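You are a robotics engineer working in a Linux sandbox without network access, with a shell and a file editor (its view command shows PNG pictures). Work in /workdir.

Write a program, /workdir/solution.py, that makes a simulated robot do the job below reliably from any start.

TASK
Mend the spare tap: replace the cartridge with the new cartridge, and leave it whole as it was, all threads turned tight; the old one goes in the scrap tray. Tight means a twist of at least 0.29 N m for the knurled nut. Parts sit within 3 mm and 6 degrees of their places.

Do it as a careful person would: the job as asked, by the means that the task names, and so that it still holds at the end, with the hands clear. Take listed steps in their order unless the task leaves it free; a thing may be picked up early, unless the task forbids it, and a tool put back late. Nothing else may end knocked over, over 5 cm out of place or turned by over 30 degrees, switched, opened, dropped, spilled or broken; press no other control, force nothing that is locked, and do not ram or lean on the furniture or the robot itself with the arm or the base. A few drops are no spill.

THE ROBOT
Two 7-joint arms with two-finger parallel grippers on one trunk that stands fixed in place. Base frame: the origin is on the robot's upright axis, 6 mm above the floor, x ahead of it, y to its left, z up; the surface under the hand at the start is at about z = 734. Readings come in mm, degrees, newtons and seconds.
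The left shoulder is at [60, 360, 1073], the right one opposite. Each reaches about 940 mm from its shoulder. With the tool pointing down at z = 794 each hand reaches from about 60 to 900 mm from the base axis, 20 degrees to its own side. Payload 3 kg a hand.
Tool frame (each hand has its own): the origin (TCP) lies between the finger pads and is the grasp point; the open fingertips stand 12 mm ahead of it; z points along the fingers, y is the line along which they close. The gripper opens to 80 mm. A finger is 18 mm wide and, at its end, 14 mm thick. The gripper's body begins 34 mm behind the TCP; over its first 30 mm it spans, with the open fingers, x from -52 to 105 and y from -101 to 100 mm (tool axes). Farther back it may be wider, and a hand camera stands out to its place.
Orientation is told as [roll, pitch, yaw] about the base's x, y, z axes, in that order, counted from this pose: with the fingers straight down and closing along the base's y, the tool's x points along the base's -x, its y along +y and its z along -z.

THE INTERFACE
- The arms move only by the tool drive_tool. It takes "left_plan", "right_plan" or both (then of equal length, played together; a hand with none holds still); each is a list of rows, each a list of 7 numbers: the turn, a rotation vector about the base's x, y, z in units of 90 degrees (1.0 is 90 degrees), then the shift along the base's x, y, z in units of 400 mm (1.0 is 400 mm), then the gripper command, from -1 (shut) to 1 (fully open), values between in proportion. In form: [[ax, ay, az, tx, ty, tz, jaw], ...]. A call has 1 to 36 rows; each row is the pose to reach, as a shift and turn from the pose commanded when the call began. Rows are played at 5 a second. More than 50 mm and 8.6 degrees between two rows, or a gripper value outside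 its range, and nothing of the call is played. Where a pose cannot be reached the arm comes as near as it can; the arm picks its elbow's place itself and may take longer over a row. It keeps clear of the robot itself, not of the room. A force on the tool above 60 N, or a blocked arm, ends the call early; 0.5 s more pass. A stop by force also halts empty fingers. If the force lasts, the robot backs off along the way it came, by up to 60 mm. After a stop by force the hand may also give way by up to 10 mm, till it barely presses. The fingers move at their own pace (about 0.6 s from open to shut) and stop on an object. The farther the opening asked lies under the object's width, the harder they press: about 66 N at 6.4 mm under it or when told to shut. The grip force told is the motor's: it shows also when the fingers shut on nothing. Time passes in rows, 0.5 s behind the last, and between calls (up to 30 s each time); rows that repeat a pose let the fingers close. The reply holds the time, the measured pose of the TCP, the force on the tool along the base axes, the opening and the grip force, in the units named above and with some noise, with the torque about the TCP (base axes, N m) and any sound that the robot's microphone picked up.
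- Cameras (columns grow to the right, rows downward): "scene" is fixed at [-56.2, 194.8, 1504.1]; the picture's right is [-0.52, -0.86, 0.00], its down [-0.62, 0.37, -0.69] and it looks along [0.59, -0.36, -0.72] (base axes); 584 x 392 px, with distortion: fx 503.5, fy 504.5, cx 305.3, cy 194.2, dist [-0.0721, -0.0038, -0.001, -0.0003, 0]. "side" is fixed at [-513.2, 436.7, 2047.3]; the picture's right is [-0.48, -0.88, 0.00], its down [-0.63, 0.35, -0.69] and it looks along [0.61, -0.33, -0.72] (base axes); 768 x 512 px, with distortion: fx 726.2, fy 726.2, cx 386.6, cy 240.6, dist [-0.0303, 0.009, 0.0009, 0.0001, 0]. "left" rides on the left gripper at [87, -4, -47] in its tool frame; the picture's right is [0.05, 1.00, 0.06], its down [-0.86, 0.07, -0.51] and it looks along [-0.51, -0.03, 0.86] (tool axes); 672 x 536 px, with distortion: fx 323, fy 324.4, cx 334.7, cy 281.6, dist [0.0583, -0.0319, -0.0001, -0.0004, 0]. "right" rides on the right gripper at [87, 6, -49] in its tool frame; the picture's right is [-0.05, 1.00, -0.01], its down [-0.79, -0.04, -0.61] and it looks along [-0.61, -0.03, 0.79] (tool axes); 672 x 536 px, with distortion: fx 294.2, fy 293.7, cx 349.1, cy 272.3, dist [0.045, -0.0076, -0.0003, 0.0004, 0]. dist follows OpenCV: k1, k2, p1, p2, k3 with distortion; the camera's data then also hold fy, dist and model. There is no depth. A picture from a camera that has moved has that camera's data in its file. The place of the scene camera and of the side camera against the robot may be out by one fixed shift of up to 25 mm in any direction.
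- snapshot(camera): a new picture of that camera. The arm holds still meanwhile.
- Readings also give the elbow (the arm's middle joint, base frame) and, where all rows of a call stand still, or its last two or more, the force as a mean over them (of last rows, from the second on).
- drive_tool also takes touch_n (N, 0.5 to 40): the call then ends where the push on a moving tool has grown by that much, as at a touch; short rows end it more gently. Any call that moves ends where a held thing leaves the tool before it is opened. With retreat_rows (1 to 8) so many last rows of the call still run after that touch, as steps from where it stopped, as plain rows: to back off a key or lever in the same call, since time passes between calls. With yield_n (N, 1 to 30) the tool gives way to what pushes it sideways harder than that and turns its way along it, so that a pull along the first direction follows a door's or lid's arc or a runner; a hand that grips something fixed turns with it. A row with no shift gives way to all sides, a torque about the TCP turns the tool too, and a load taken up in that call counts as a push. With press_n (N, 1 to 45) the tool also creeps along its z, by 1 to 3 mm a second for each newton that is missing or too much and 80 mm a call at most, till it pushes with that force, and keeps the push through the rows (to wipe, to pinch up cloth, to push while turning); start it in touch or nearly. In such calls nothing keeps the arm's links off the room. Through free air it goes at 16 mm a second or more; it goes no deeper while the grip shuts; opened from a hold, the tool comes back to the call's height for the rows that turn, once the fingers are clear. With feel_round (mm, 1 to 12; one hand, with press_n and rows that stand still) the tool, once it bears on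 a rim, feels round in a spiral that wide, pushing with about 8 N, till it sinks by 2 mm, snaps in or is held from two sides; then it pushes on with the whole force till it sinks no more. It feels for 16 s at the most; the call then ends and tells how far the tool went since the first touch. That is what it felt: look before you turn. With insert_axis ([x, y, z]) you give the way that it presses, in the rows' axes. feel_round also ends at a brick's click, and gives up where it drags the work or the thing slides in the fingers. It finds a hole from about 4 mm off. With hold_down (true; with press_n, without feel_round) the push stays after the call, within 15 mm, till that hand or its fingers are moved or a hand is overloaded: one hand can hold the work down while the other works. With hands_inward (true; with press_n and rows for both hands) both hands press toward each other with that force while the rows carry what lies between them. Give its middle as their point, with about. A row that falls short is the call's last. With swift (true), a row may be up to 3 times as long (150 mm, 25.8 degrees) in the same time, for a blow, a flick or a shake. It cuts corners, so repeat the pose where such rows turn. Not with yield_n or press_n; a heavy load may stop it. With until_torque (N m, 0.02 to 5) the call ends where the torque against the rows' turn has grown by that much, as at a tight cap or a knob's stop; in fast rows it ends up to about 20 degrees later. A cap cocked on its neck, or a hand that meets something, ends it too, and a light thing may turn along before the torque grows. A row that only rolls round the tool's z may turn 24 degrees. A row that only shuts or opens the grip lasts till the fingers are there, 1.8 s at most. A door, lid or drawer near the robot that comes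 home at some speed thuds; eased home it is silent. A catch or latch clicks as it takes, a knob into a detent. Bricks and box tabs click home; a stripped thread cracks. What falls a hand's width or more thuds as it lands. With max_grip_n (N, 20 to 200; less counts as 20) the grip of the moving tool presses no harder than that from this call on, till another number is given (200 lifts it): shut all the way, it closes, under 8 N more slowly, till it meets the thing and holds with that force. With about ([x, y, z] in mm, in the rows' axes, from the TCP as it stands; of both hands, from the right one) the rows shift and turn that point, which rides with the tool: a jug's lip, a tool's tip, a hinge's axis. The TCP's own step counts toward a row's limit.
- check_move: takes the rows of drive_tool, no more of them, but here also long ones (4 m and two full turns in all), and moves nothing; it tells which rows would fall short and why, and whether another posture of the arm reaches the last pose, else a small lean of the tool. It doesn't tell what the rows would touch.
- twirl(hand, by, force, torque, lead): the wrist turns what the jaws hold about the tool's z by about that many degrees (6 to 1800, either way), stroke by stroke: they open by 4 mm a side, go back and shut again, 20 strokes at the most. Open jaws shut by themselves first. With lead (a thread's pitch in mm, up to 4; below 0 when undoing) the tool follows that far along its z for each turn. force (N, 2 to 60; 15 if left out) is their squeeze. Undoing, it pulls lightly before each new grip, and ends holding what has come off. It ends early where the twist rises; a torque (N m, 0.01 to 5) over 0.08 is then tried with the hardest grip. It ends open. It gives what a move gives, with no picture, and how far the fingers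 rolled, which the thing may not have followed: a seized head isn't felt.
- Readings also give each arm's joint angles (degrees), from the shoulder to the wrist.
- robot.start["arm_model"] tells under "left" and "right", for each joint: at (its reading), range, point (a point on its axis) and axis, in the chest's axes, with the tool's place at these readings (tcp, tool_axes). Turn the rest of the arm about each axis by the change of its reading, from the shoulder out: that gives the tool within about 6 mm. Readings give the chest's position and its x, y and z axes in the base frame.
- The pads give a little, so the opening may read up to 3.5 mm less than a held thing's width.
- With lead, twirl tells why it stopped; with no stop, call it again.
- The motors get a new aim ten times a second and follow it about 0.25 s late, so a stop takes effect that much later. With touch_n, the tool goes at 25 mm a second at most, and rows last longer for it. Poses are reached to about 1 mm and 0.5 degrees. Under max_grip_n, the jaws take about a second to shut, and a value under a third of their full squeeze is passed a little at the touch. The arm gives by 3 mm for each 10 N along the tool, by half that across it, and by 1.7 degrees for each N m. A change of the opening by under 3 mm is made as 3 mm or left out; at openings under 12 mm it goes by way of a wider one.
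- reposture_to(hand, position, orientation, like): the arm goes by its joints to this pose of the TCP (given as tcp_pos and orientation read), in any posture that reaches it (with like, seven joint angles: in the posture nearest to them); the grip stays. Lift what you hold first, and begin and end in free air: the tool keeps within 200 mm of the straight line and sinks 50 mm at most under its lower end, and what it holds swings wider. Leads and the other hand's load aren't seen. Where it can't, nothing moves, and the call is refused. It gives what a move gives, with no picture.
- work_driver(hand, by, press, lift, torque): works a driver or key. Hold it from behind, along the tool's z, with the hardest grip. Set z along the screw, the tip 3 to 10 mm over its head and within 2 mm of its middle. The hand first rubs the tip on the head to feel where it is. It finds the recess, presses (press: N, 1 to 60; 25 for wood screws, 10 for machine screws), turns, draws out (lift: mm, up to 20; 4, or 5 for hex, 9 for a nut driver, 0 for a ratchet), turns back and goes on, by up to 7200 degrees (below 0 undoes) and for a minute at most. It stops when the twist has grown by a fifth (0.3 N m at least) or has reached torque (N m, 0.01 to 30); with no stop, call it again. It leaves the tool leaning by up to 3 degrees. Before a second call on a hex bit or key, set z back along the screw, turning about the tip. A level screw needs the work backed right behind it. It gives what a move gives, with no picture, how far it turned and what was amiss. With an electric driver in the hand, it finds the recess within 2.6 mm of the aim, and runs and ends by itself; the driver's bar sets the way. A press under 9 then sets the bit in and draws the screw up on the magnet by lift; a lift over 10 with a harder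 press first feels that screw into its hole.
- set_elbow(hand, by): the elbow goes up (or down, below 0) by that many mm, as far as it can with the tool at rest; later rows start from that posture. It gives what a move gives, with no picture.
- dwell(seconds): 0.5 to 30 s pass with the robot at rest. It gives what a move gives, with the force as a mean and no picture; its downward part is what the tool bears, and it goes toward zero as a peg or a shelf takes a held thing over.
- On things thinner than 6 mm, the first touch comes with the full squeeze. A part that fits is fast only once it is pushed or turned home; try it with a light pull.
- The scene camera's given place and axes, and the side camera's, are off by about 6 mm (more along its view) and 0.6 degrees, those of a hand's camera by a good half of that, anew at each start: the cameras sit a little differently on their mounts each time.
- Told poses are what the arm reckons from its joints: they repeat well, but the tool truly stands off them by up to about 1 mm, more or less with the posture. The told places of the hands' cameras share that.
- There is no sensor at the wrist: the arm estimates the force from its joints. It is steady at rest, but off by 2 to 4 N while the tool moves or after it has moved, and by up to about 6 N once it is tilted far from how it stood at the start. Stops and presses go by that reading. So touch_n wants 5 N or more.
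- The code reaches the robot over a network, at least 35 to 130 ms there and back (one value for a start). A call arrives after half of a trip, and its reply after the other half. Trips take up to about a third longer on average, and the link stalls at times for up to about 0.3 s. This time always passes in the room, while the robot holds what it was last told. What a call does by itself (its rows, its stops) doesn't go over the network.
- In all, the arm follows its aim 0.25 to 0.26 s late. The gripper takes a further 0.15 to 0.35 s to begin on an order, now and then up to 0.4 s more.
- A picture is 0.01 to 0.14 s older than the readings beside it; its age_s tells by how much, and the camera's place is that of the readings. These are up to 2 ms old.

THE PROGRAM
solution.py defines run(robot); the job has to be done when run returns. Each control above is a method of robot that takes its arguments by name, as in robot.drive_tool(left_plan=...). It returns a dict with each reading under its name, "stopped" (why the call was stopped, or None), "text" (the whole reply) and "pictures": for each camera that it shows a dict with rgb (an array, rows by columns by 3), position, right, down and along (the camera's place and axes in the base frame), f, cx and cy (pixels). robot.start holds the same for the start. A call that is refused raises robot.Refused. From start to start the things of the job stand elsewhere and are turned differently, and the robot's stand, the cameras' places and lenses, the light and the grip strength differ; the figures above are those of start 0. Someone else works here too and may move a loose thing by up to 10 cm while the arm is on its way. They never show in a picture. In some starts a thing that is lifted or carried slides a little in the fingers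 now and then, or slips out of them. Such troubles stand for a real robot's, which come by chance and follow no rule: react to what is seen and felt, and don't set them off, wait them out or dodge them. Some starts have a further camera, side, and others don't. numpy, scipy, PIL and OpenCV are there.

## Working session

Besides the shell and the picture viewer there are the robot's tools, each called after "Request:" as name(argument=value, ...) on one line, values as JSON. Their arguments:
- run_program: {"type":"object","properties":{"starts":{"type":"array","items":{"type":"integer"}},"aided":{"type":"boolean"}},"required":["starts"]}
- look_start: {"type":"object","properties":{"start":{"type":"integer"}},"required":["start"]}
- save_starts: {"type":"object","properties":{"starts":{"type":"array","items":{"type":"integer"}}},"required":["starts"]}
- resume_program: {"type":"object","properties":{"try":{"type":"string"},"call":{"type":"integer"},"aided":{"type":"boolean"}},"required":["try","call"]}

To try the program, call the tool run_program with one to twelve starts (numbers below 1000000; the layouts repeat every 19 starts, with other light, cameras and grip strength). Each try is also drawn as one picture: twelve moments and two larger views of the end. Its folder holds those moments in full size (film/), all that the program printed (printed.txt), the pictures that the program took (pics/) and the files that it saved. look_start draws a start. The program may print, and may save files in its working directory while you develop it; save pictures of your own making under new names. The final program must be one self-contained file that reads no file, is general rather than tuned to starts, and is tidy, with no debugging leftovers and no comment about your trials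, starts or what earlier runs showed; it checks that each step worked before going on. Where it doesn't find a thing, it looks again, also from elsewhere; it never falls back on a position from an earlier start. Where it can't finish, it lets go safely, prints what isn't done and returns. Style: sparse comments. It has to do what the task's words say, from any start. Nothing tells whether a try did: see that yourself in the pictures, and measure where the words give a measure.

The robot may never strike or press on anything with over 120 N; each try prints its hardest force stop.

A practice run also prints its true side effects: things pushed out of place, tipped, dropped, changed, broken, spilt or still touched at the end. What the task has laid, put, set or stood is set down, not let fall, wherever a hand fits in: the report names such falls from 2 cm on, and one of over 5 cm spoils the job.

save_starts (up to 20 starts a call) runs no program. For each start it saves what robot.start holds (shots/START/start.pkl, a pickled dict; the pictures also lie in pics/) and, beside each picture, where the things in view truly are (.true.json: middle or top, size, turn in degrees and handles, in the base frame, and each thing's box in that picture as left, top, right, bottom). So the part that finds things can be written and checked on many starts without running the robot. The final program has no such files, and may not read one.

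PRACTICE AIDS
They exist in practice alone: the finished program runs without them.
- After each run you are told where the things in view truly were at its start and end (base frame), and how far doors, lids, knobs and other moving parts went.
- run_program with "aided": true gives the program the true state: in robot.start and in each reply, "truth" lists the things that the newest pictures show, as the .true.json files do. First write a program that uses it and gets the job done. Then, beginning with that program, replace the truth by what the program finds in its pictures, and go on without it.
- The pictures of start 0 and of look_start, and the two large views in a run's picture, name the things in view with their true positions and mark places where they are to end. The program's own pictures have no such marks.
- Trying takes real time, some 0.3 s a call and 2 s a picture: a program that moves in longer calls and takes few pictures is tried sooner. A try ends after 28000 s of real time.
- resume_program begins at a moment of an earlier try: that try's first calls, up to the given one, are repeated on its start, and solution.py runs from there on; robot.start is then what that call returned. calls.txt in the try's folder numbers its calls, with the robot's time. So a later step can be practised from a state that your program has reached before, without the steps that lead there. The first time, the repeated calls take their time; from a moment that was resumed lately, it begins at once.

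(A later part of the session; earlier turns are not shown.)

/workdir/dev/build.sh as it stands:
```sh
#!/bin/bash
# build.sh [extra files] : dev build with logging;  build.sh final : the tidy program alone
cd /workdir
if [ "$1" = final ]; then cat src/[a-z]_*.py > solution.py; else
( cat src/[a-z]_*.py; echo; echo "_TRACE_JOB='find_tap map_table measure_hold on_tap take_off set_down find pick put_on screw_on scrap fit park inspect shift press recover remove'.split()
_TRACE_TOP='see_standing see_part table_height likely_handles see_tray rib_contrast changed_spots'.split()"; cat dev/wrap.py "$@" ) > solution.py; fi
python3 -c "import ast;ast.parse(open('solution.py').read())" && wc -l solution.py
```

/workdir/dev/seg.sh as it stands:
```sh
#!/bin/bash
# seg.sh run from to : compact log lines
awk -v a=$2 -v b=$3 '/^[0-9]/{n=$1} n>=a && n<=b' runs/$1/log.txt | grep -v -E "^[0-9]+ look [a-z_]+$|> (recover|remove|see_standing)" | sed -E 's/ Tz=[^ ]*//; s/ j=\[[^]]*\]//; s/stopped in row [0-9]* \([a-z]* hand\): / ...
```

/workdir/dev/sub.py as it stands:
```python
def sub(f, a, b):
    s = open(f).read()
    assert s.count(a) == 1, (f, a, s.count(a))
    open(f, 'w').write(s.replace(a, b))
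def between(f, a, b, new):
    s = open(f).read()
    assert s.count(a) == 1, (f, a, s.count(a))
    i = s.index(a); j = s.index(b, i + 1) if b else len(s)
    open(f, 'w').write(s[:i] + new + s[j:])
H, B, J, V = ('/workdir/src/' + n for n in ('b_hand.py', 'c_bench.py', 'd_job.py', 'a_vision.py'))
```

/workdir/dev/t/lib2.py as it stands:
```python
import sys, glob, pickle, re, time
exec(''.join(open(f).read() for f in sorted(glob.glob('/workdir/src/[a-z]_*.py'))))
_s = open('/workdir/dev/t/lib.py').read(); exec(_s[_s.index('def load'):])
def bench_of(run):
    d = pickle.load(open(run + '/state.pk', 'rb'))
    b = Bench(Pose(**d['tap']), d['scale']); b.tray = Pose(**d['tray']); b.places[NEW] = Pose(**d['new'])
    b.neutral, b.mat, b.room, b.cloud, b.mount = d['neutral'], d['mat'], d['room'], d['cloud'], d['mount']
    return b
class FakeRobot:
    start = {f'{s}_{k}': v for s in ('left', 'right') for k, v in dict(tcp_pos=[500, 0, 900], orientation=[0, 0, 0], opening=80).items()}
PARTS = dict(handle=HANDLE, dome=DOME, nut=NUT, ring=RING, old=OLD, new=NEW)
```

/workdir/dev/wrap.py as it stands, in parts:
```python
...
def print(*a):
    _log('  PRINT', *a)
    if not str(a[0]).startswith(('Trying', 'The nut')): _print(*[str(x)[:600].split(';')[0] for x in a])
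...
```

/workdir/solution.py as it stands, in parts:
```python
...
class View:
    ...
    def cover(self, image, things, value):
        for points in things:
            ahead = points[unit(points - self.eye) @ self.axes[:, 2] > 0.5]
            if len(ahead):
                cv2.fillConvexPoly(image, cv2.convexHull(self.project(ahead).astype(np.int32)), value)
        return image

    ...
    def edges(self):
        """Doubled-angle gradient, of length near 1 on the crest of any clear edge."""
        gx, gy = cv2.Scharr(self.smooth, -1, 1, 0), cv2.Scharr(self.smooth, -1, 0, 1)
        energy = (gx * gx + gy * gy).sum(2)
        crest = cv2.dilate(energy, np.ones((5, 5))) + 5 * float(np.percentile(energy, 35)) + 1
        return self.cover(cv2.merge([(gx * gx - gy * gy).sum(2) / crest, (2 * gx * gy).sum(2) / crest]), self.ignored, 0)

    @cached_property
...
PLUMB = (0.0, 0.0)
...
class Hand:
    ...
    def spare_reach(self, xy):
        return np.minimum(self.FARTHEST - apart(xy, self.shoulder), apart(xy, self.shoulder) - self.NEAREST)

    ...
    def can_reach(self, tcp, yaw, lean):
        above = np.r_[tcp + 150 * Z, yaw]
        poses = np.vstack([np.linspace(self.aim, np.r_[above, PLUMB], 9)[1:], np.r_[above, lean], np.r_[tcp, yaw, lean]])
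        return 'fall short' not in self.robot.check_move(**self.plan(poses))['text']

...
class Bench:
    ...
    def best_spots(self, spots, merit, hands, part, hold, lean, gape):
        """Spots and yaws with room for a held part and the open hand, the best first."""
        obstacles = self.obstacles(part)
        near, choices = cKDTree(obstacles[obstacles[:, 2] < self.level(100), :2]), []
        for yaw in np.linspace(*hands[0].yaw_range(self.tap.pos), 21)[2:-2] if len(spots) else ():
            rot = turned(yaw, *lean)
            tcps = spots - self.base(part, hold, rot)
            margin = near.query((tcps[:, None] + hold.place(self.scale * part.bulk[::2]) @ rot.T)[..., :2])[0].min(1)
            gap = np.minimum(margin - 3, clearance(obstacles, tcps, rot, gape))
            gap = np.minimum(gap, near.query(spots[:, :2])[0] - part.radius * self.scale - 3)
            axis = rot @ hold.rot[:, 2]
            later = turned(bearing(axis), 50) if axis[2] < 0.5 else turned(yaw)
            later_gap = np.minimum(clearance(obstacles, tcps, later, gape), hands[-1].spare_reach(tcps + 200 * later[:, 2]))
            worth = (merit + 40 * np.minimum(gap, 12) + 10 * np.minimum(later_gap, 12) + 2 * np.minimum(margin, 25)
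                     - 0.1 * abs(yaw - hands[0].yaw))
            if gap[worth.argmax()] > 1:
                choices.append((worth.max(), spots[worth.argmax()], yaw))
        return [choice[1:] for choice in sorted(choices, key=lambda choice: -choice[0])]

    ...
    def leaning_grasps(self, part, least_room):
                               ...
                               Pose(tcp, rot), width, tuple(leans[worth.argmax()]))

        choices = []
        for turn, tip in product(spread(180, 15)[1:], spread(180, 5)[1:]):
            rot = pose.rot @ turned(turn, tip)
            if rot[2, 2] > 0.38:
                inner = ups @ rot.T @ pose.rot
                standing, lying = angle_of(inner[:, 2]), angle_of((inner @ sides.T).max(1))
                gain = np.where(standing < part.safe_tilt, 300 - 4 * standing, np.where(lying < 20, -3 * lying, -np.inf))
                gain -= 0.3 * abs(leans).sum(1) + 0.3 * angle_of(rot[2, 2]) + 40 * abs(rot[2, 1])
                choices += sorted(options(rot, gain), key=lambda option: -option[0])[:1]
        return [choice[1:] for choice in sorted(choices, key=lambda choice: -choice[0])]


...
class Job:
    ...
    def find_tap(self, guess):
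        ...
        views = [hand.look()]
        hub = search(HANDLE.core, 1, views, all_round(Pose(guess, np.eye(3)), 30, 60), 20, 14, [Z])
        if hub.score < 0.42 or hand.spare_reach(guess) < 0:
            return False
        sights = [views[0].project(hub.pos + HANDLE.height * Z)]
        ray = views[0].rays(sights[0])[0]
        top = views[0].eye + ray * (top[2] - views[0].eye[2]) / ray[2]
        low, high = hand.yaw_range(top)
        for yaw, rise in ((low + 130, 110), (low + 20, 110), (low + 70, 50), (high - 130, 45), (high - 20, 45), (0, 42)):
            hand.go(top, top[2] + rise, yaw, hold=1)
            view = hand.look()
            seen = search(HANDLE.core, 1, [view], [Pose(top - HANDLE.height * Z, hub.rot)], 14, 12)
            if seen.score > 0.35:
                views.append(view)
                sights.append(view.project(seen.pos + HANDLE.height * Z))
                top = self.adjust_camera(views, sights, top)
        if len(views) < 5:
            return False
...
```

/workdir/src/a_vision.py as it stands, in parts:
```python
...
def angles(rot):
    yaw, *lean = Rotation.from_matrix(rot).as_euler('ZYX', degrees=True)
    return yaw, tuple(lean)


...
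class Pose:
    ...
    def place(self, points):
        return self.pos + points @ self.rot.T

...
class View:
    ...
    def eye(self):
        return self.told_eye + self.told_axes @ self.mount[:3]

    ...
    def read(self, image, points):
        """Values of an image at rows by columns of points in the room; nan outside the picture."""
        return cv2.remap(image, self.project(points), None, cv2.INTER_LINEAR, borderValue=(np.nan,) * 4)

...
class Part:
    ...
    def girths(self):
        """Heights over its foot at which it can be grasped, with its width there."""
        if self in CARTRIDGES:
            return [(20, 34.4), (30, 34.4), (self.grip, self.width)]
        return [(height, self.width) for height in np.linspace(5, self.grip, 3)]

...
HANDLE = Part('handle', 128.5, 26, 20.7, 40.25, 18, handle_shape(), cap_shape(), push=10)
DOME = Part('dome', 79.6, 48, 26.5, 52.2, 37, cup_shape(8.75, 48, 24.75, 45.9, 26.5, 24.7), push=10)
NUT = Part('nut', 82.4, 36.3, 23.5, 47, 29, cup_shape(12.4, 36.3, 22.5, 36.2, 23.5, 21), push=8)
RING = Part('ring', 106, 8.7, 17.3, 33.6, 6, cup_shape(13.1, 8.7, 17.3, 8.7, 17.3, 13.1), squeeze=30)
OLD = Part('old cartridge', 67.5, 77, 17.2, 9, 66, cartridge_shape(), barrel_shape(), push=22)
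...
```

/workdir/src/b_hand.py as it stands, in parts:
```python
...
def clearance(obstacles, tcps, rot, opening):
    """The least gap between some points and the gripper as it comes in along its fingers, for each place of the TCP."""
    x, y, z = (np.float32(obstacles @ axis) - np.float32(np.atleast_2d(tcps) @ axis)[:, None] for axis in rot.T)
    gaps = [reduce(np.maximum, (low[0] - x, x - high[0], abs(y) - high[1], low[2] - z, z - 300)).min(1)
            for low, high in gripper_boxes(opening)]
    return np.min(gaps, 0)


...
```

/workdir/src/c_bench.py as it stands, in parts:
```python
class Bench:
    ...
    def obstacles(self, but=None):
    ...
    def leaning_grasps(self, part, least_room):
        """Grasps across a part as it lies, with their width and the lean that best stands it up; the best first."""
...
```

```bash
cd /workdir && grep -n "above 60\|force on the tool\|blocked" runs/031_start74/log.txt | cut -c1-260; dev/seg.sh 031_start74 584 594 170 | cut -c1-170;  dev/seg.sh 031_start74 620 628 170 | cut -c1-170; dev/seg.sh 031_start74 528 540 170 | cut -c1-190; grep "> inspect  old" runs/031_start74/log.txt | cut -c1-120
```

```text
721:574 l bear_down t=1253.0 p=[575.2,-39.9,885.3] o=[-0.3,-0.4,-1.0] F=[-5.1,2.0,4.5] Tz=0.16 j=[45,31,-8,104,6,45,33] w=9.4 g=58 stops so far: 1, the hardest at 61 N stopped in row 2 (left hand): the force on the tool passed its limit at 61 N (the readings a
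584 l pick p=[466.4,119.3,940.9] o=[0.0,-0.2,51.5] F=[-0.5,1.8,-0.6] w=57.4 g=0 stops so far: 1,the hardest at 61 N
585 l pick p=[465.7,119.1,802.8] o=[0.0,-0.2,51.3] F=[-2.9,2.1,0.6] w=57.4 g=0 stops so far: 1,the hardest at 61 N
587 l grasp p=[465.2,117.7,803.0] o=[0.0,-0.3,51.3] F=[-2.5,1.8,-0.1] w=57.4 g=0 stops so far: 1,the hardest at 61 N
588 l grasp p=[464.8,119.5,803.0] o=[-0.2,0.2,51.6] F=[-1.4,1.3,0.5] w=57.4 g=0 stops so far: 1,the hardest at 61 N
589 l grasp p=[463.6,119.1,803.9] o=[-0.1,0.2,51.6] F=[-1.0,1.3,0.2] w=57.4 g=0 stops so far: 1,the hardest at 61 N
590 l grasp p=[464.4,118.0,772.9] o=[-0.2,-0.1,51.6] F=[-1.7,1.4,2.0] w=57.4 g=0 stops so far: 1,the hardest at 61 N TOUCH ring:[463,120,748] y6 t0 handle:[514,83,754] y-
591 l grasp p=[465.6,117.9,772.1] o=[-0.7,0.0,51.6] F=[-0.5,0.0,0.9] w=57.4 g=0 stops so far: 1,the hardest at 61 N TOUCH handle:[515,82,754] y-61 t21
 !! pick ring Mishap('the fingers met something')
 PRINT Trying to fit the ring: the fingers met something.
592 l recover p=[464.3,118.5,773.0] o=[0.6,0.0,51.5] F=[-0.2,-0.9,1.9] w=72.5 g=0 stops so far: 1,the hardest at 61 N ring:[463,119,748] y6 t0 handle:[521,79,754] y-59 t2
593 l recover p=[463.6,118.8,812.3] o=[0.9,0.0,51.5] F=[-1.8,0.4,-1.9] w=72.5 g=0 stops so far: 1,the hardest at 61 N handle:[523,77,760] y-59 t0
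594 l recover p=[463.5,118.8,812.1] o=[0.9,0.0,51.5] F=[-1.9,0.5,-1.9] w=80.0 g=0 stops so far: 1,the hardest at 61 N
620 l on_tap p=[575.4,-40.0,941.1] o=[-0.1,-0.1,-1.6] F=[-0.4,0.2,-2.0] w=57.6 g=0 stops so far: 1,the hardest at 61 N
 > on_tap ring = <[575.7,-39.7,856.3] y-1.4 s0.35> dz 0.4
 > fit ring = 
622 l sightings p=[494.6,22.9,941.8] o=[0.1,0.1,-166.8] F=[1.3,0.8,0.3] w=57.6 g=0 stops so far: 1,the hardest at 61 N
623 l sightings p=[465.0,46.7,941.3] o=[0.0,-0.1,130.1] F=[1.1,0.8,-0.3] w=57.6 g=0 stops so far: 1,the hardest at 61 N
 > find nut = <[465.7,45.3,745.2] y118.7 s0.65> 
625 l pick p=[465.2,44.9,942.0] o=[-0.3,-0.1,-91.1] F=[-0.9,2.6,-0.5] w=71.5 g=0 stops so far: 1,the hardest at 61 N
626 l pick p=[465.8,44.7,825.0] o=[-0.3,-0.1,-91.3] F=[0.5,-0.1,0.1] w=71.5 g=0 stops so far: 1,the hardest at 61 N nut:[414,74,762] y1 t0
 !! pick nut Mishap('it was no longer there')
 PRINT Trying to fit the nut: it was no longer there.
628 l recover p=[465.8,44.7,825.0] o=[-0.3,-0.1,-91.3] F=[0.6,-0.1,0.1] w=79.6 g=0 stops so far: 1,the hardest at 61 N
529 l park p=[645.7,182.7,893.6] o=[-5.7,-29.7,-128.6] F=[0.0,1.9,-1.1] w=37.0 g=58 new:[649,189,889] y48 t90
530 l park p=[645.5,182.5,894.1] o=[0.2,0.2,-128.4] F=[-0.4,1.1,-4.2] w=37.0 g=58 new:[649,189,894] y17 t60
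531 l park p=[489.7,-170.0,894.1] o=[0.2,0.0,-128.3] F=[-2.1,1.3,-0.2] w=37.0 g=58 new:[494,-163,893] y17 t60
532 l park p=[489.5,-171.0,894.2] o=[0.2,60.4,-128.4] F=[-0.5,0.7,-1.7] w=37.0 g=57 new:[491,-167,901] y-2 t0
533 l park p=[489.8,-170.5,828.2] o=[0.1,60.2,-128.5] F=[-0.6,-1.1,-1.5] w=37.0 g=58 new:[492,-167,835] y-2 t0
534 l set_down p=[489.1,-170.9,798.1] o=[0.1,60.2,-128.5] F=[-0.3,0.2,-0.4] w=37.0 g=58 new:[491,-167,805] y-2 t0
 > measure_hold = True new<[24.5,1.4,-19.1] y139.4 t60 s0.54>
536 l set_down p=[489.5,-170.9,776.9] o=[0.2,60.2,-128.4] F=[-0.5,0.3,0.6] w=37.0 g=57 TOUCH new:[492,-167,783] y-2 t0
537 l release p=[489.6,-171.0,777.0] o=[-0.3,59.8,-128.3] F=[-0.8,0.5,-0.1] w=57.9 g=0
538 l release p=[465.0,-200.8,799.3] o=[-0.3,59.8,-128.3] F=[0.6,-0.1,-2.1] w=57.9 g=0
 > set_down 745.21 = 
 > park [60.00 0.00] None = 
 > shift new = 
539 l inspect p=[464.9,-200.9,941.5] o=[-0.3,59.8,-128.3] F=[-1.0,0.5,-2.3] w=57.9 g=0
540 l inspect p=[465.9,-200.8,942.0] o=[-0.2,-0.3,-128.4] F=[-1.0,2.0,-0.6] w=57.9 g=0
  > inspect  old cartridge [590.7, -123.7, 769.2] = <[561.2, -123.2, 763.4] y-141.7 t83 s0.23> 
  > inspect  old cartridge [617.7, 35.3, 769.2] = <[649.3, 67.8, 783.0] y-44.6 t74 s0.10> 
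  > inspect  old cartridge [533.7, 53.3, 769.2] = <[538.9, 118.0, 761.9] y-47.3 t66 s0.09> 
  > inspect  old cartridge [470.7, 17.3, 769.2] = <[489.5, 49.2, 763.5] y-172.5 t90 s0.05> 
  > inspect  old cartridge [608.7, 44.3, 769.2] = <[589.7, 40.3, 762.3] y41.5 t64 s0.10> 
  > inspect  old cartridge [569.7, -120.7, 769.2] = <[560.7, -120.6, 763.5] y0.2 t90 s0.24> 
  > inspect  old cartridge [425.7, 41.3, 769.2] = <[479.0, 39.1, 763.5] y139.3 t90 s0.04> 
  > inspect  old cartridge [644.7, -219.7, 769.2] = <[607.2, -253.9, 766.5] y4.9 t92 s0.15> 
  > inspect  old cartridge [515.7, 65.3, 769.2] = <[444.4, 41.2, 762.7] y6.5 t81 s0.05> 
  > inspect  old cartridge [585.8, -120.5, 763.5] = <[561.3, -120.5, 763.2] y56.5 t82 s0.21> 
  > inspect  old cartridge [584.7, -123.7, 769.2] = <[560.2, -124.1, 765.6] y-175.3 t90 s0.27> 
  > inspect  old cartridge [617.7, 35.3, 769.2] = <[647.8, 67.5, 780.6] y-32.9 t67 s0.10> 
  > inspect  old cartridge [470.7, 89.3, 769.2] = <[457.7, 27.9, 763.8] y72.2 t74 s0.05> 
  > inspect  old cartridge [584.7, -228.7, 769.2] = <[621.0, -255.6, 767.1] y-178.9 t90 s0.13> 
  > inspect  old cartridge [608.7, 44.3, 769.2] = <[590.8, 40.9, 761.7] y99.5 t67 s0.10> 
  > inspect  old cartridge [566.7, -123.7, 769.2] = <[560.9, -123.4, 763.5] y-177.3 t90 s0.24> 
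  > inspect  old cartridge [452.7, 89.3, 769.2] = <[594.8, 214.5, 762.6] y-42.0 t66 s0.10> 
  > inspect  old cartridge [644.7, -216.7, 769.2] = <[605.9, -217.8, 766.7] y14.2 t84 s0.14> 
  > inspect  old cartridge [428.7, 41.3, 769.2] = <[477.6, 36.0, 763.5] y117.8 t82 s0.05> 
  > inspect  old cartridge [585.2, -122.8, 765.8] = <[560.5, -123.1, 764.2] y-142.4 t85 s0.23> 
  > inspect  old cartridge [606.1, -175.8, 779.4] = <[600.4, -177.6, 748.9] y-157.3 s0.29> 
```

```bash
cd /workdir && dev/seg.sh 031_start74 566 582 170 | cut -c1-170; cat > dev/t/ringg.py <<'EOF'
exec(open('/workdir/dev/t/lib2.py').read())
b=bench_of('runs/031_start79'); b.places={}
for y in (33,25,15,5):
  for x in (-70,-97,-120):
    b.places[RING]=Pose(b.tap.place(np.array([x,y,0.])),np.eye(3))
    b.places[OLD]=Pose(b.tray.pos,np.eye(3))
    for p in (HANDLE,DOME,NUT): b.places[p]=Pose(b.tap.place(np.array([150,100,0.])),np.eye(3))
    g=b.leaning_grasps(RING,1)
    print(x,y,len(g),[(round(angles(q.rot)[0]),round(angles(q.rot)[1][0]),np.round(l).tolist(), round(float(clearance(b.obstacles(RING),q.pos,q.rot,45)[0]))) for q,w,l in g[:4]])
EOF
python3 dev/t/ringg.py; cat > /tmp/e.py <<'EOF'
exec(open('/workdir/dev/sub.py').read())
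sub(V,"np.linspace(5, self.grip, 3)]","np.linspace(5, max(self.grip, 7.5), 3)]")
EOF
python3 /tmp/e.py; echo; python3 dev/t/ringg.py
```

```text
566 l bear_down p=[574.9,-39.8,885.4] o=[-0.2,-0.2,-1.0] F=[-9.0,7.3,23.8] w=9.4 g=58
567 l bear_down p=[574.9,-39.8,885.4] o=[-0.2,-0.3,-1.0] F=[-10.4,8.4,27.7] w=9.4 g=58
568 l bear_down p=[574.9,-39.8,885.4] o=[-0.2,-0.3,-1.0] F=[-11.8,9.6,31.5] w=9.4 g=58
569 l bear_down p=[574.9,-39.8,885.4] o=[-0.3,-0.3,-1.0] F=[-13.3,10.7,35.4] w=9.4 g=58
570 l bear_down p=[574.9,-39.9,885.4] o=[-0.3,-0.4,-1.0] F=[-14.6,11.8,39.0] w=9.4 g=58
571 l bear_down p=[574.9,-39.9,885.4] o=[-0.4,-0.4,-1.0] F=[-16.1,13.1,42.9] w=9.4 g=58
572 l bear_down p=[574.9,-39.9,885.3] o=[-0.4,-0.4,-1.0] F=[-17.4,14.2,46.7] w=9.4 g=58
573 l bear_down p=[574.9,-39.9,885.3] o=[-0.5,-0.5,-1.0] F=[-19.0,15.3,50.6] w=9.4 g=58
574 l bear_down p=[575.2,-39.9,885.3] o=[-0.3,-0.4,-1.0] F=[-5.1,2.0,4.5] w=9.4 g=58 stops so far: 1,the hardest at 61 N the force on the tool passed its limit at 61 N (t
575 l bear_down p=[575.7,-40.2,885.5] o=[-0.1,0.0,-1.0] F=[-5.2,2.5,4.9] w=9.4 g=58 stops so far: 1,the hardest at 61 N new:[574,-39,855] y-1 t1
 > put_on = 
576 l release p=[575.6,-40.2,885.5] o=[-0.1,0.0,-1.0] F=[-0.9,-0.1,0.4] w=31.3 g=0 stops so far: 1,the hardest at 61 N new:[574,-39,855] y-1 t0
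577 l release p=[575.5,-40.6,929.3] o=[-0.1,-0.1,-1.0] F=[0.0,1.7,0.9] w=31.3 g=0 stops so far: 1,the hardest at 61 N
578 l on_tap p=[576.7,-39.8,940.6] o=[-0.1,0.0,-1.5] F=[-1.3,0.6,-0.1] w=31.3 g=0 stops so far: 1,the hardest at 61 N
 > on_tap new = <[575.7,-39.7,815.5] y-1.4 s0.34> dz -0.2
580 l on_tap p=[576.7,-39.9,940.5] o=[-0.1,0.0,-1.5] F=[-1.3,0.6,0.0] w=31.3 g=0 stops so far: 1,the hardest at 61 N
 > on_tap new = <[575.7,-39.7,815.7] y-1.4 s0.34> dz 0.0
 > fit new = 
582 l sightings p=[467.0,120.2,940.5] o=[-0.1,-0.2,6.6] F=[-2.5,-0.2,-1.1] w=31.3 g=0 stops so far: 1,the hardest at 61 N
-70 33 0 []
-97 33 0 []
-120 33 0 []
-70 25 0 []
-97 25 0 []
-120 25 0 []
-70 15 0 []
-97 15 0 []
-120 15 0 []
-70 5 0 []
-97 5 0 []
-120 5 0 []

-70 33 0 []
-97 33 28 [(-90, -25, [-24.0, 0.0], 4), (90, 25, [24.0, 0.0], 4), (105, 35, [36.0, 0.0], 7), (105, 40, [40.0, 0.0], 7)]
-120 33 48 [(105, 25, [24.0, 0.0], 4), (-75, -25, [-24.0, 0.0], 4), (-90, -25, [-24.0, 0.0], 4), (90, 25, [24.0, 0.0], 4)]
-70 25 0 []
-97 25 16 [(105, 40, [40.0, 0.0], 8), (105, 35, [36.0, 0.0], 6), (90, 35, [36.0, 0.0], 4), (-90, -30, [-28.0, 0.0], 4)]
-120 25 36 [(90, 35, [36.0, 0.0], 9), (105, 35, [36.0, 0.0], 9), (120, 35, [36.0, 0.0], 8), (105, 40, [40.0, 0.0], 13)]
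-70 15 0 []
-97 15 7 [(105, 40, [40.0, 0.0], 3), (90, 40, [40.0, 0.0], 3), (105, 50, [52.0, 0.0], 8), (105, 45, [44.0, 0.0], 4)]
-120 15 23 [(105, 40, [40.0, 0.0], 7), (90, 40, [40.0, 0.0], 7), (120, 40, [40.0, 0.0], 7), (135, 40, [40.0, 0.0], 5)]
-70 5 0 []
-97 5 0 []
-120 5 14 [(105, 50, [52.0, 0.0], 6), (105, 40, [40.0, 0.0], 1), (120, 50, [52.0, 0.0], 5), (135, 50, [52.0, 0.0], 5)]
```

```bash
cd /workdir && cp -r src dev/old/src9 && dev/build.sh final && awk 'length>120{print FILENAME": "FNR": "length}' src/*.py; python3 - <<'EOF'
import ast,re,collections
s=open('/workdir/solution.py').read(); t=ast.parse(s)
words=collections.Counter(re.findall(r'[A-Za-z_]\w*',s))
for n in ast.walk(t):
    names=[]
    if isinstance(n,(ast.FunctionDef,ast.ClassDef)): names=[n.name]
    elif isinstance(n,ast.Name) and isinstance(n.ctx,ast.Store): names=[n.id]
    elif isinstance(n,ast.Attribute) and isinstance(n.ctx,ast.Store): names=[n.attr]
    elif isinstance(n,ast.alias): names=[n.asname or n.name]
    for x in names:
        if words[x]<2: print('unused',x)
for f in ast.walk(t):
    if isinstance(f,ast.FunctionDef):
        st={n.id for n in ast.walk(f) if isinstance(n,ast.Name) and isinstance(n.ctx,ast.Store)}|{a.arg for a in f.args.args}
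        ld={n.id for n in ast.walk(f) if isinstance(n,ast.Name) and isinstance(n.ctx,ast.Load)}
        if st-ld-{'_','self'}: print(f.name, st-ld-{'_','self'})
print(re.findall(r'open\(|truth|pickle|import os',s))
EOF
grep -n "#" solution.py
```

```text
1554 solution.py
src/a_vision.py: 170: 121
src/b_hand.py: 90: 121
src/c_bench.py: 116: 124
src/c_bench.py: 176: 121
src/d_job.py: 107: 121
unused run
[]
326:    seat: float  # height of its foot over the table when it is fitted
329:    width: float  # between the jaws
330:    grip: float  # height of the grasp over its foot
332:    core: Shape = None  # the nearly round piece of a part that goes on one way only
556:HIGH = 1080.0  # clear of everything on the table
557:PLAY, TIGHT_PLAY = 22, 11  # by how much the jaws open wider than what they take
925:        self.offsets = [0.0]  # how far ahead of the tap's axis the camera saw the parts that were lifted off it
927:    # Getting about
961:    # Looking
1168:    # Holding
1332:    # Working on the tap
1461:    # The steps
```

```bash
cd /workdir && cat > /tmp/e.py <<'EOF'
exec(open('/workdir/dev/sub.py').read())
sub(V,"""        return self.cover(cv2.merge([(gx * gx - gy * gy).sum(2) / crest, (2 * gx * gy).sum(2) / crest]), self.ignored, 0)
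""","""        doubled = cv2.merge([(gx * gx - gy * gy).sum(2) / crest, (2 * gx * gy).sum(2) / crest])
        return self.cover(doubled, self.ignored, 0)
""")
sub(H,"""        poses = np.vstack([np.linspace(self.aim, np.r_[above, PLUMB], 9)[1:], np.r_[above, lean], np.r_[tcp, yaw, lean]])
""","""        crossing = np.linspace(self.aim, np.r_[above, PLUMB], 9)[1:]
        poses = np.vstack([crossing, np.r_[above, lean], np.r_[tcp, yaw, lean]])
""")
sub(B,"""            later_gap = np.minimum(clearance(obstacles, tcps, later, gape), hands[-1].spare_reach(tcps + 200 * later[:, 2]))
""","""            later_gap = np.minimum(clearance(obstacles, tcps, later, gape),
                                   hands[-1].spare_reach(tcps + 200 * later[:, 2]))
""")
sub(B,"""                gain = np.where(standing < part.safe_tilt, 300 - 4 * standing, np.where(lying < 20, -3 * lying, -np.inf))
""","""                gain = np.select([standing < part.safe_tilt, lying < 20], [300 - 4 * standing, -3 * lying], -np.inf)
""")
sub(J,"""        for yaw, rise in ((low + 130, 110), (low + 20, 110), (low + 70, 50), (high - 130, 45), (high - 20, 45), (0, 42)):
""","""        for yaw, rise in zip((low + 130, low + 20, low + 70, high - 130, high - 20, 0), (110, 110, 50, 45, 45, 42)):
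""")
EOF
python3 /tmp/e.py && dev/build.sh final && python3 -c "
import importlib.util,sys
s=importlib.util.spec_from_file_location('s','/workdir/solution.py'); m=importlib.util.module_from_spec(s); sys.modules['s']=m; s.loader.exec_module(m); print('ok')" && python3 dev/t/ringg.py | head -3; awk 'length>120' solution.py; md5sum solution.py; cp solution.py dev/old/final1.py
```

```text
1557 solution.py
ok
-70 33 0 []
-97 33 28 [(-90, -25, [-24.0, 0.0], 4), (90, 25, [24.0, 0.0], 4), (105, 35, [36.0, 0.0], 7), (105, 40, [40.0, 0.0], 7)]
-120 33 48 [(105, 25, [24.0, 0.0], 4), (-75, -25, [-24.0, 0.0], 4), (-90, -25, [-24.0, 0.0], 4), (90, 25, [24.0, 0.0], 4)]
ebf0d282687d249011d4b58a9ea69c3a  solution.py
```

Request:
run_program(starts=[1000,1001,1002,1003,1004,1005,1006,1007,1008,1009,1010,1011])

```text
start 1000: the program ran to its end; ended at 696 s after 370 calls; force stops 0; side effects: none; picture: runs/032_start1000/film.png
truly, at the start (base frame, mm): new cartridge middle [557.0, -199.0, 771.0], turned 114.0 degrees; cover dome middle [468.0, -54.0, 832.0], turned -94.0 degrees; mixer handle middle [437.0, -52.0, 871.0], turned -94.0 degrees; scrap top [368.0, 64.0, 738.0], turned -145.0 degrees; pink soap bottle middle [536.0, -374.0, 783.0], turned -115.0 degrees; green soap bottle middle [607.0, -450.0, 783.0], turned -83.0 degrees; palm brush middle [361.0, -357.0, 769.0], turned -77.0 degrees; pink pump head middle [465.0, -494.0, 745.0], turned -119.0 degrees; cream gift box right inner wall middle [591.0, 291.0, 736.0], turned to 0.0 degrees (shut 90.0, open 0.0); cream gift box right wall top middle [570.0, 315.0, 736.0], turned to 0.0 degrees (shut 90.0, open 0.0); cream gift box right outer wall middle [549.0, 340.0, 736.0], turned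 to -0.0 degrees (shut 90.0, open 0.0); cream gift box right front ear middle [480.0, 291.0, 736.0], turned to -0.0 degrees (shut 90.0, open 0.0); spare tap leaflet middle [747.0, -56.0, 867.0], turned -94.0 degrees; cream gift box right back ear middle [608.0, 400.0, 736.0], turned to 0.0 degrees (shut 90.0, open 0.0); cream gift box right lid wing middle [666.0, 465.0, 736.0], turned to 0.0 degrees (shut 90.0, open 0.0)
truly, at the end (base frame, mm): new cartridge middle [467.0, -54.0, 834.0], turned -95.0 degrees; cover dome middle [468.0, -54.0, 832.0], turned -94.0 degrees; mixer handle middle [437.0, -52.0, 871.0], turned -95.0 degrees; cartridge middle [367.0, 65.0, 775.0], turned -96.0 degrees; scrap top [368.0, 64.0, 738.0], turned -145.0 degrees; cream gift box left inner wall middle [348.0, 574.0, 736.0], turned to 0.0 degrees (shut 90.0, open 0.0); cream gift box left wall top middle [368.0, 550.0, 736.0], turned to 0.0 degrees (shut 90.0, open 0.0); cream gift box left outer wall middle [389.0, 526.0, 736.0], turned to -0.0 degrees (shut 90.0, open 0.0); cream gift box left front ear middle [331.0, 465.0, 736.0], turned to -0.0 degrees (shut 90.0, open 0.0); drip grid middle [363.0, -635.0, 746.0], turned -78.0 degrees; palm brush middle [361.0, -357.0, 769.0], turned -77.0 degrees; pink pump head middle [465.0, -494.0, 745.0], turned -119.0 degrees; cream gift box left back ear middle [458.0, 575.0, 736.0], turned to 0.0 degrees (shut 90.0, open 0.0)
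truly, parts that move: cream gift box right inner wall turns from 90 (shut) to 0 (open) degrees: 0 at the start, 0 to 0 on the way, 0 at the end; cream gift box right wall top turns from 90 (shut) to 0 (open) degrees: 0 at the start, 0 to 0 on the way, 0 at the end; cream gift box right outer wall turns from 90 (shut) to 0 (open) degrees: -0 at the start, -0 to -0 on the way, -0 at the end; cream gift box right front ear turns from 90 (shut) to 0 (open) degrees: -0 at the start, -0 to -0 on the way, -0 at the end; cream gift box right back ear turns from 90 (shut) to 0 (open) degrees: 0 at the start, 0 to 0 on the way, 0 at the end; cream gift box right lid wing turns from 90 (shut) to 0 (open) degrees: 0 at the start, 0 to 0 on the way, 0 at the end; cream gift box front wall turns from 90 (shut) to 0 (open) degrees: 0 at the start, 0 to 0 on the way, 0 at the end; cream gift box left front ear turns from 90 (shut) to 0 (open) degrees: -0 at the start, -0 to -0 on the way, -0 at the end
The nut is tightened with 1.33 N m.
The tap is mended.

start 1001: the program ran to its end; ended at 651 s after 338 calls; force stops 0; side effects: none; picture: runs/032_start1001/film.png
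truly, at the start (base frame, mm): new cartridge middle [478.0, 142.0, 770.0], turned 151.0 degrees; cover dome middle [461.0, 54.0, 831.0], turned -85.0 degrees; mixer handle middle [430.0, 51.0, 870.0], turned -85.0 degrees; scrap top [484.0, -85.0, 738.0], turned -97.0 degrees; scrap tray middle [484.0, -85.0, 746.0], turned -97.0 degrees; spare tap leaflet middle [679.0, 142.0, 867.0], turned -83.0 degrees; palm brush middle [465.0, -287.0, 767.0], turned -64.0 degrees; pink soap bottle middle [691.0, -238.0, 783.0], turned -70.0 degrees; cream gift box right inner wall middle [388.0, 422.0, 735.0], turned to 0.0 degrees (shut 90.0, open 0.0); pink pump head middle [523.0, -314.0, 745.0], turned -53.0 degrees; cream gift box right wall top middle [387.0, 454.0, 735.0], turned to 0.0 degrees (shut 90.0, open 0.0); cream gift box right back ear middle [470.0, 496.0, 735.0], turned to 0.0 degrees (shut 90.0, open 0.0); cream gift box right outer wall middle [386.0, 486.0, 735.0], turned to -0.0 degrees (shut 90.0, open 0.0); green soap bottle middle [667.0, -340.0, 783.0], turned -44.0 degrees; cream gift box right lid wing middle [556.0, 509.0, 735.0], turned to 0.0 degrees (shut 90.0, open 0.0); cream gift box right front ear middle [302.0, 492.0, 735.0], turned to -0.0 degrees (shut 90.0, open 0.0)
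truly, at the end (base frame, mm): new cartridge middle [460.0, 53.0, 833.0], turned -85.0 degrees; cover dome middle [461.0, 54.0, 831.0], turned -85.0 degrees; mixer handle middle [430.0, 51.0, 870.0], turned -85.0 degrees; cartridge middle [483.0, -83.0, 774.0], turned -87.0 degrees; scrap top [484.0, -85.0, 738.0], turned -97.0 degrees; cream gift box right front ear middle [302.0, 492.0, 735.0], turned to -0.0 degrees (shut 90.0, open 0.0); cream gift box front wall middle [298.0, 607.0, 735.0], turned to 0.0 degrees (shut 90.0, open 0.0); cream gift box right outer wall middle [386.0, 486.0, 735.0], turned to -0.0 degrees (shut 90.0, open 0.0); cream gift box middle [384.0, 609.0, 735.0], turned -89.0 degrees; cream gift box right wall top middle [387.0, 454.0, 735.0], turned to 0.0 degrees (shut 90.0, open 0.0); cream gift box right inner wall middle [388.0, 422.0, 735.0], turned to 0.0 degrees (shut 90.0, open 0.0); cream gift box right back ear middle [470.0, 496.0, 735.0], turned to 0.0 degrees (shut 90.0, open 0.0); cream gift box back wall middle [469.0, 611.0, 735.0], turned to -0.0 degrees (shut 90.0, open 0.0); drip grid middle [498.0, -479.0, 746.0], turned -83.0 degrees
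truly, parts that move: cream gift box right inner wall turns from 90 (shut) to 0 (open) degrees: 0 at the start, 0 to 0 on the way, 0 at the end; cream gift box right wall top turns from 90 (shut) to 0 (open) degrees: 0 at the start, 0 to 0 on the way, 0 at the end; cream gift box right back ear turns from 90 (shut) to 0 (open) degrees: 0 at the start, 0 to 0 on the way, 0 at the end; cream gift box right outer wall turns from 90 (shut) to 0 (open) degrees: -0 at the start, -0 to -0 on the way, -0 at the end; cream gift box right lid wing turns from 90 (shut) to 0 (open) degrees: 0 at the start, 0 to 0 on the way, 0 at the end; cream gift box right front ear turns from 90 (shut) to 0 (open) degrees: -0 at the start, -0 to -0 on the way, -0 at the end; cream gift box lid turns from 90 (shut) to 0 (open) degrees: -0 at the start, -0 to -0 on the way, -0 at the end; cream gift box back wall turns from 90 (shut) to 0 (open) degrees: -0 at the start, -0 to -0 on the way, -0 at the end
The nut is tightened with 1.53 N m.
The tap is mended.

start 1002: the program ran to its end; ended at 738 s after 385 calls; force stops 0; side effects: none; picture: runs/032_start1002/film.png
truly, at the start (base frame, mm): new cartridge middle [574.0, 56.0, 770.0], turned -49.0 degrees; cover dome middle [488.0, -25.0, 830.0], turned -96.0 degrees; mixer handle middle [457.0, -22.0, 869.0], turned -96.0 degrees; scrap top [493.0, -172.0, 738.0], turned -82.0 degrees; pink soap bottle middle [610.0, -340.0, 783.0], turned -108.0 degrees; scrap tray middle [493.0, -172.0, 746.0], turned -82.0 degrees; palm brush middle [400.0, -317.0, 771.0], turned -90.0 degrees; pink pump head middle [497.0, -374.0, 745.0], turned -124.0 degrees; green soap bottle middle [602.0, -439.0, 783.0], turned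 -64.0 degrees; spare tap leaflet middle [797.0, -27.0, 867.0], turned -113.0 degrees; cream gift box right lid wing middle [643.0, 385.0, 735.0], turned to 0.0 degrees (shut 90.0, open 0.0); cream gift box right back ear middle [557.0, 368.0, 735.0], turned to 0.0 degrees (shut 90.0, open 0.0); cream gift box right inner wall middle [478.0, 290.0, 735.0], turned to 0.0 degrees (shut 90.0, open 0.0); cream gift box right wall top middle [476.0, 322.0, 735.0], turned to 0.0 degrees (shut 90.0, open 0.0); cream gift box right outer wall middle [474.0, 354.0, 735.0], turned to -0.0 degrees (shut 90.0, open 0.0)
truly, at the end (base frame, mm): new cartridge middle [486.0, -25.0, 833.0], turned -96.0 degrees; cover dome middle [488.0, -25.0, 830.0], turned -96.0 degrees; mixer handle middle [457.0, -22.0, 869.0], turned -96.0 degrees; cartridge middle [490.0, -170.0, 774.0], turned -92.0 degrees; scrap top [493.0, -172.0, 738.0], turned -82.0 degrees; drip grid middle [396.0, -575.0, 745.0], turned -103.0 degrees; cream gift box left front ear middle [375.0, 586.0, 735.0], turned to -0.0 degrees (shut 90.0, open 0.0); cream gift box front wall middle [381.0, 471.0, 735.0], turned to 0.0 degrees (shut 90.0, open 0.0); cream gift box left outer wall middle [458.0, 599.0, 735.0], turned to -0.0 degrees (shut 90.0, open 0.0); cream gift box middle [466.0, 477.0, 735.0], turned -86.0 degrees; cream gift box left wall top middle [456.0, 631.0, 735.0], turned to 0.0 degrees (shut 90.0, open 0.0); cream gift box left inner wall middle [454.0, 663.0, 735.0], turned to 0.0 degrees (shut 90.0, open 0.0)
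truly, parts that move: cream gift box right lid wing turns from 90 (shut) to 0 (open) degrees: 0 at the start, 0 to 0 on the way, 0 at the end; cream gift box right back ear turns from 90 (shut) to 0 (open) degrees: 0 at the start, 0 to 0 on the way, 0 at the end; cream gift box right inner wall turns from 90 (shut) to 0 (open) degrees: 0 at the start, 0 to 0 on the way, 0 at the end; cream gift box right wall top turns from 90 (shut) to 0 (open) degrees: 0 at the start, 0 to 0 on the way, 0 at the end; cream gift box right outer wall turns from 90 (shut) to 0 (open) degrees: -0 at the start, -0 to -0 on the way, -0 at the end; cream gift box right front ear turns from 90 (shut) to 0 (open) degrees: -0 at the start, -0 to -0 on the way, -0 at the end; cream gift box front wall turns from 90 (shut) to 0 (open) degrees: 0 at the start, 0 to 0 on the way, 0 at the end; cream gift box back wall turns from 90 (shut) to 0 (open) degrees: -0 at the start, -0 to -0 on the way, -0 at the end
Trying to fit the ring: it was no longer there.
The nut is tightened with 0.79 N m.
The tap is mended.

start 1003: the program ran to its end; ended at 1661 s after 791 calls; force stops 0; side effects: none; picture: runs/032_start1003/film.png
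truly, at the start (base frame, mm): new cartridge middle [537.0, 101.0, 769.0], turned 77.0 degrees; cover dome middle [468.0, 35.0, 833.0], turned -89.0 degrees; mixer handle middle [436.0, 34.0, 874.0], turned -89.0 degrees; scrap top [493.0, -90.0, 736.0], turned -102.0 degrees; palm brush middle [505.0, -261.0, 768.0], turned -77.0 degrees; scrap tray middle [493.0, -90.0, 744.0], turned -102.0 degrees; cream gift box right lid wing middle [503.0, 316.0, 733.0], turned to 0.0 degrees (shut 90.0, open 0.0); cream gift box tuck flap middle [621.0, 371.0, 733.0], turned to -0.0 degrees (shut 90.0, open 0.0); pink soap bottle middle [646.0, -282.0, 781.0], turned -81.0 degrees; cream gift box lid middle [550.0, 408.0, 733.0], turned to -0.0 degrees (shut 90.0, open 0.0); cream gift box right back ear middle [421.0, 346.0, 733.0], turned to 0.0 degrees (shut 90.0, open 0.0); pink pump head middle [479.0, -325.0, 742.0], turned -100.0 degrees; green soap bottle middle [579.0, -379.0, 781.0], turned -73.0 degrees; cream gift box back wall middle [475.0, 447.0, 733.0], turned to -0.0 degrees (shut 90.0, open 0.0); spare tap leaflet middle [770.0, 94.0, 864.0], turned -94.0 degrees; cream gift box left lid wing middle [598.0, 499.0, 733.0], turned to 0.0 degrees (shut 90.0, open 0.0)
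truly, at the end (base frame, mm): new cartridge middle [467.0, 34.0, 836.0], turned -89.0 degrees; thrust ring middle [513.0, 140.0, 736.0], turned -78.0 degrees; knurled nut middle [366.0, 122.0, 750.0], turned 123.0 degrees; cover dome middle [517.0, 139.0, 755.0], turned -143.0 degrees; mixer handle middle [437.0, 169.0, 748.0], turned -161.0 degrees; cartridge middle [490.0, -86.0, 773.0], turned -119.0 degrees; scrap top [492.0, -85.0, 736.0], turned -104.0 degrees; cream gift box front wall middle [324.0, 526.0, 733.0], turned to 0.0 degrees (shut 90.0, open 0.0); cream gift box middle [399.0, 486.0, 733.0], turned -118.0 degrees; drip grid middle [421.0, -497.0, 742.0], turned -92.0 degrees; cream gift box left front ear middle [378.0, 627.0, 733.0], turned to -0.0 degrees (shut 90.0, open 0.0); cream gift box right front ear middle [272.0, 424.0, 733.0], turned to -0.0 degrees (shut 90.0, open 0.0); cream gift box left outer wall middle [456.0, 595.0, 733.0], turned to -0.0 degrees (shut 90.0, open 0.0); cream gift box right outer wall middle [343.0, 378.0, 733.0], turned to -0.0 degrees (shut 90.0, open 0.0); cream gift box left wall top middle [471.0, 624.0, 733.0], turned to 0.0 degrees (shut 90.0, open 0.0)
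truly, parts that move: cream gift box right lid wing turns from 90 (shut) to 0 (open) degrees: 0 at the start, 0 to 0 on the way, 0 at the end; cream gift box tuck flap turns from 90 (shut) to 0 (open) degrees: -0 at the start, -0 to -0 on the way, -0 at the end; cream gift box lid turns from 90 (shut) to 0 (open) degrees: -0 at the start, -0 to -0 on the way, -0 at the end; cream gift box right back ear turns from 90 (shut) to 0 (open) degrees: 0 at the start, 0 to 0 on the way, 0 at the end; cream gift box back wall turns from 90 (shut) to 0 (open) degrees: -0 at the start, -0 to -0 on the way, -0 at the end; cream gift box left lid wing turns from 90 (shut) to 0 (open) degrees: 0 at the start, 0 to 0 on the way, 0 at the end; cream gift box right outer wall turns from 90 (shut) to 0 (open) degrees: -0 at the start, -0 to -0 on the way, -0 at the end; cream gift box right wall top turns from 90 (shut) to 0 (open) degrees: 0 at the start, 0 to 0 on the way, 0 at the end
Trying to fit the ring: it was no longer there.
Trying to fit the ring: it slipped out of the fingers.
Trying to fit the ring: the fingers did not close on it.
Trying to fit the ring: the fingers did not close on it.
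Trying to fit the ring: the fingers did not close on it.
Trying to fit the ring: the fingers did not close on it.
Trying to fit the ring: the fingers did not close on it.
Trying to fit the ring: the fingers did not close on it.
Not done: fit the ring; fit the nut; fit the dome; fit the handle; see that the old cartridge is still in the tray.

start 1004: the program ran to its end; ended at 676 s after 388 calls; force stops 0; side effects: none; picture: runs/032_start1004/film.png
truly, at the start (base frame, mm): new cartridge middle [398.0, 258.0, 787.0], turned 142.0 degrees; cover dome middle [454.0, 110.0, 851.0], turned -83.0 degrees; mixer handle middle [422.0, 106.0, 892.0], turned -83.0 degrees; scrap top [512.0, -29.0, 753.0], turned -97.0 degrees; palm brush middle [504.0, -183.0, 783.0], turned -33.0 degrees; pink soap bottle middle [670.0, -184.0, 798.0], turned -109.0 degrees; scrap tray middle [512.0, -29.0, 761.0], turned -97.0 degrees; cream gift box right inner wall middle [478.0, 518.0, 750.0], turned to 0.0 degrees (shut 90.0, open 0.0); cream gift box right front ear middle [368.0, 531.0, 750.0], turned to -0.0 degrees (shut 90.0, open 0.0); cream gift box right wall top middle [460.0, 544.0, 750.0], turned to 0.0 degrees (shut 90.0, open 0.0); spare tap leaflet middle [693.0, 237.0, 882.0], turned -82.0 degrees; cream gift box right outer wall middle [442.0, 571.0, 750.0], turned to -0.0 degrees (shut 90.0, open 0.0); green soap bottle middle [657.0, -270.0, 798.0], turned -65.0 degrees; pink pump head middle [551.0, -244.0, 760.0], turned -88.0 degrees
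truly, at the end (base frame, mm): new cartridge middle [453.0, 110.0, 854.0], turned -83.0 degrees; cover dome middle [454.0, 110.0, 851.0], turned -83.0 degrees; mixer handle middle [422.0, 106.0, 892.0], turned -83.0 degrees; cartridge middle [510.0, -27.0, 791.0], turned -82.0 degrees; scrap top [512.0, -29.0, 753.0], turned -97.0 degrees; cream gift box right front ear middle [368.0, 531.0, 750.0], turned to -0.0 degrees (shut 90.0, open 0.0); cream gift box front wall middle [303.0, 625.0, 750.0], turned to 0.0 degrees (shut 90.0, open 0.0); cream gift box right outer wall middle [442.0, 571.0, 750.0], turned to -0.0 degrees (shut 90.0, open 0.0); cream gift box right wall top middle [460.0, 544.0, 750.0], turned to 0.0 degrees (shut 90.0, open 0.0); cream gift box middle [373.0, 673.0, 750.0], turned -56.0 degrees; cream gift box right inner wall middle [478.0, 518.0, 750.0], turned to 0.0 degrees (shut 90.0, open 0.0); drip grid middle [495.0, -515.0, 759.0], turned -108.0 degrees; cream gift box right back ear middle [507.0, 625.0, 750.0], turned to 0.0 degrees (shut 90.0, open 0.0); cream gift box left front ear middle [239.0, 721.0, 750.0], turned to -0.0 degrees (shut 90.0, open 0.0)
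truly, parts that move: cream gift box right inner wall turns from 90 (shut) to 0 (open) degrees: 0 at the start, 0 to 0 on the way, 0 at the end; cream gift box right front ear turns from 90 (shut) to 0 (open) degrees: -0 at the start, -0 to -0 on the way, -0 at the end; cream gift box right wall top turns from 90 (shut) to 0 (open) degrees: 0 at the start, 0 to 0 on the way, 0 at the end; cream gift box right outer wall turns from 90 (shut) to 0 (open) degrees: -0 at the start, -0 to -0 on the way, -0 at the end; cream gift box right back ear turns from 90 (shut) to 0 (open) degrees: 0 at the start, 0 to 0 on the way, 0 at the end; cream gift box front wall turns from 90 (shut) to 0 (open) degrees: 0 at the start, 0 to 0 on the way, 0 at the end; cream gift box left front ear turns from 90 (shut) to 0 (open) degrees: -0 at the start, -0 to -0 on the way, -0 at the end
The nut is tightened with 1.06 N m.
The tap is mended.

start 1005: the program ran to its end; ended at 709 s after 390 calls; force stops 1, the hardest at 82 N; side effects: none; picture: runs/032_start1005/film.png
truly, at the start (base frame, mm): new cartridge middle [572.0, 162.0, 783.0], turned -83.0 degrees; cover dome middle [575.0, -39.0, 852.0], turned -92.0 degrees; mixer handle middle [540.0, -38.0, 896.0], turned -92.0 degrees; scrap top [608.0, -187.0, 747.0], turned -87.0 degrees; cream gift box right back ear middle [623.0, 280.0, 744.0], turned to 0.0 degrees (shut 90.0, open 0.0); cream gift box right inner wall middle [530.0, 220.0, 744.0], turned to 0.0 degrees (shut 90.0, open 0.0); cream gift box right wall top middle [534.0, 252.0, 744.0], turned to 0.0 degrees (shut 90.0, open 0.0); cream gift box right lid wing middle [710.0, 279.0, 744.0], turned to 0.0 degrees (shut 90.0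, open 0.0); cream gift box right outer wall middle [539.0, 284.0, 744.0], turned to -0.0 degrees (shut 90.0, open 0.0); cream gift box right front ear middle [457.0, 303.0, 744.0], turned to -0.0 degrees (shut 90.0, open 0.0); cream gift box back wall middle [641.0, 393.0, 744.0], turned to -0.0 degrees (shut 90.0, open 0.0); cream gift box lid middle [724.0, 381.0, 744.0], turned to -0.0 degrees (shut 90.0, open 0.0); spare tap leaflet middle [870.0, -6.0, 876.0], turned -107.0 degrees; palm brush middle [505.0, -391.0, 777.0], turned -89.0 degrees; cream gift box middle [556.0, 405.0, 744.0], turned -98.0 degrees; cream gift box tuck flap middle [803.0, 370.0, 744.0], turned to -0.0 degrees (shut 90.0, open 0.0)
truly, at the end (base frame, mm): new cartridge middle [574.0, -39.0, 854.0], turned -92.0 degrees; cover dome middle [575.0, -39.0, 852.0], turned -93.0 degrees; mixer handle middle [540.0, -38.0, 896.0], turned -91.0 degrees; cartridge middle [603.0, -176.0, 787.0], turned -59.0 degrees; scrap top [608.0, -187.0, 747.0], turned -87.0 degrees; cream gift box left front ear middle [489.0, 531.0, 744.0], turned to -0.0 degrees (shut 90.0, open 0.0); palm brush middle [505.0, -391.0, 777.0], turned -89.0 degrees; drip grid middle [503.0, -609.0, 755.0], turned -80.0 degrees; cream gift box front wall middle [472.0, 417.0, 744.0], turned to 0.0 degrees (shut 90.0, open 0.0)
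truly, parts that move: cream gift box right back ear turns from 90 (shut) to 0 (open) degrees: 0 at the start, 0 to 0 on the way, 0 at the end; cream gift box right inner wall turns from 90 (shut) to 0 (open) degrees: 0 at the start, 0 to 0 on the way, 0 at the end; cream gift box right wall top turns from 90 (shut) to 0 (open) degrees: 0 at the start, 0 to 0 on the way, 0 at the end; cream gift box right lid wing turns from 90 (shut) to 0 (open) degrees: 0 at the start, 0 to 0 on the way, 0 at the end; cream gift box right outer wall turns from 90 (shut) to 0 (open) degrees: -0 at the start, -0 to -0 on the way, -0 at the end; cream gift box right front ear turns from 90 (shut) to 0 (open) degrees: -0 at the start, -0 to -0 on the way, -0 at the end; cream gift box back wall turns from 90 (shut) to 0 (open) degrees: -0 at the start, -0 to -0 on the way, -0 at the end; cream gift box lid turns from 90 (shut) to 0 (open) degrees: -0 at the start, -0 to -0 on the way, -0 at the end
The nut is tightened with 0.95 N m.
The tap is mended.

start 1006: the program ran to its end; ended at 773 s after 416 calls; force stops 0; side effects: none; picture: runs/032_start1006/film.png
truly, at the start (base frame, mm): new cartridge middle [433.0, 328.0, 771.0], turned 89.0 degrees; cover dome middle [431.0, 106.0, 832.0], turned -83.0 degrees; mixer handle middle [401.0, 102.0, 870.0], turned -83.0 degrees; scrap top [491.0, -49.0, 739.0], turned -78.0 degrees; pink soap bottle middle [636.0, -189.0, 784.0], turned -68.0 degrees; spare tap leaflet middle [678.0, 162.0, 868.0], turned -90.0 degrees; scrap tray middle [491.0, -49.0, 748.0], turned -78.0 degrees; cream gift box right lid wing middle [477.0, 437.0, 736.0], turned to 0.0 degrees (shut 90.0, open 0.0); green soap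 bottle middle [602.0, -288.0, 784.0], turned -77.0 degrees; pink pump head middle [538.0, -230.0, 746.0], turned -74.0 degrees; cream gift box right back ear middle [400.0, 476.0, 736.0], turned to 0.0 degrees (shut 90.0, open 0.0)
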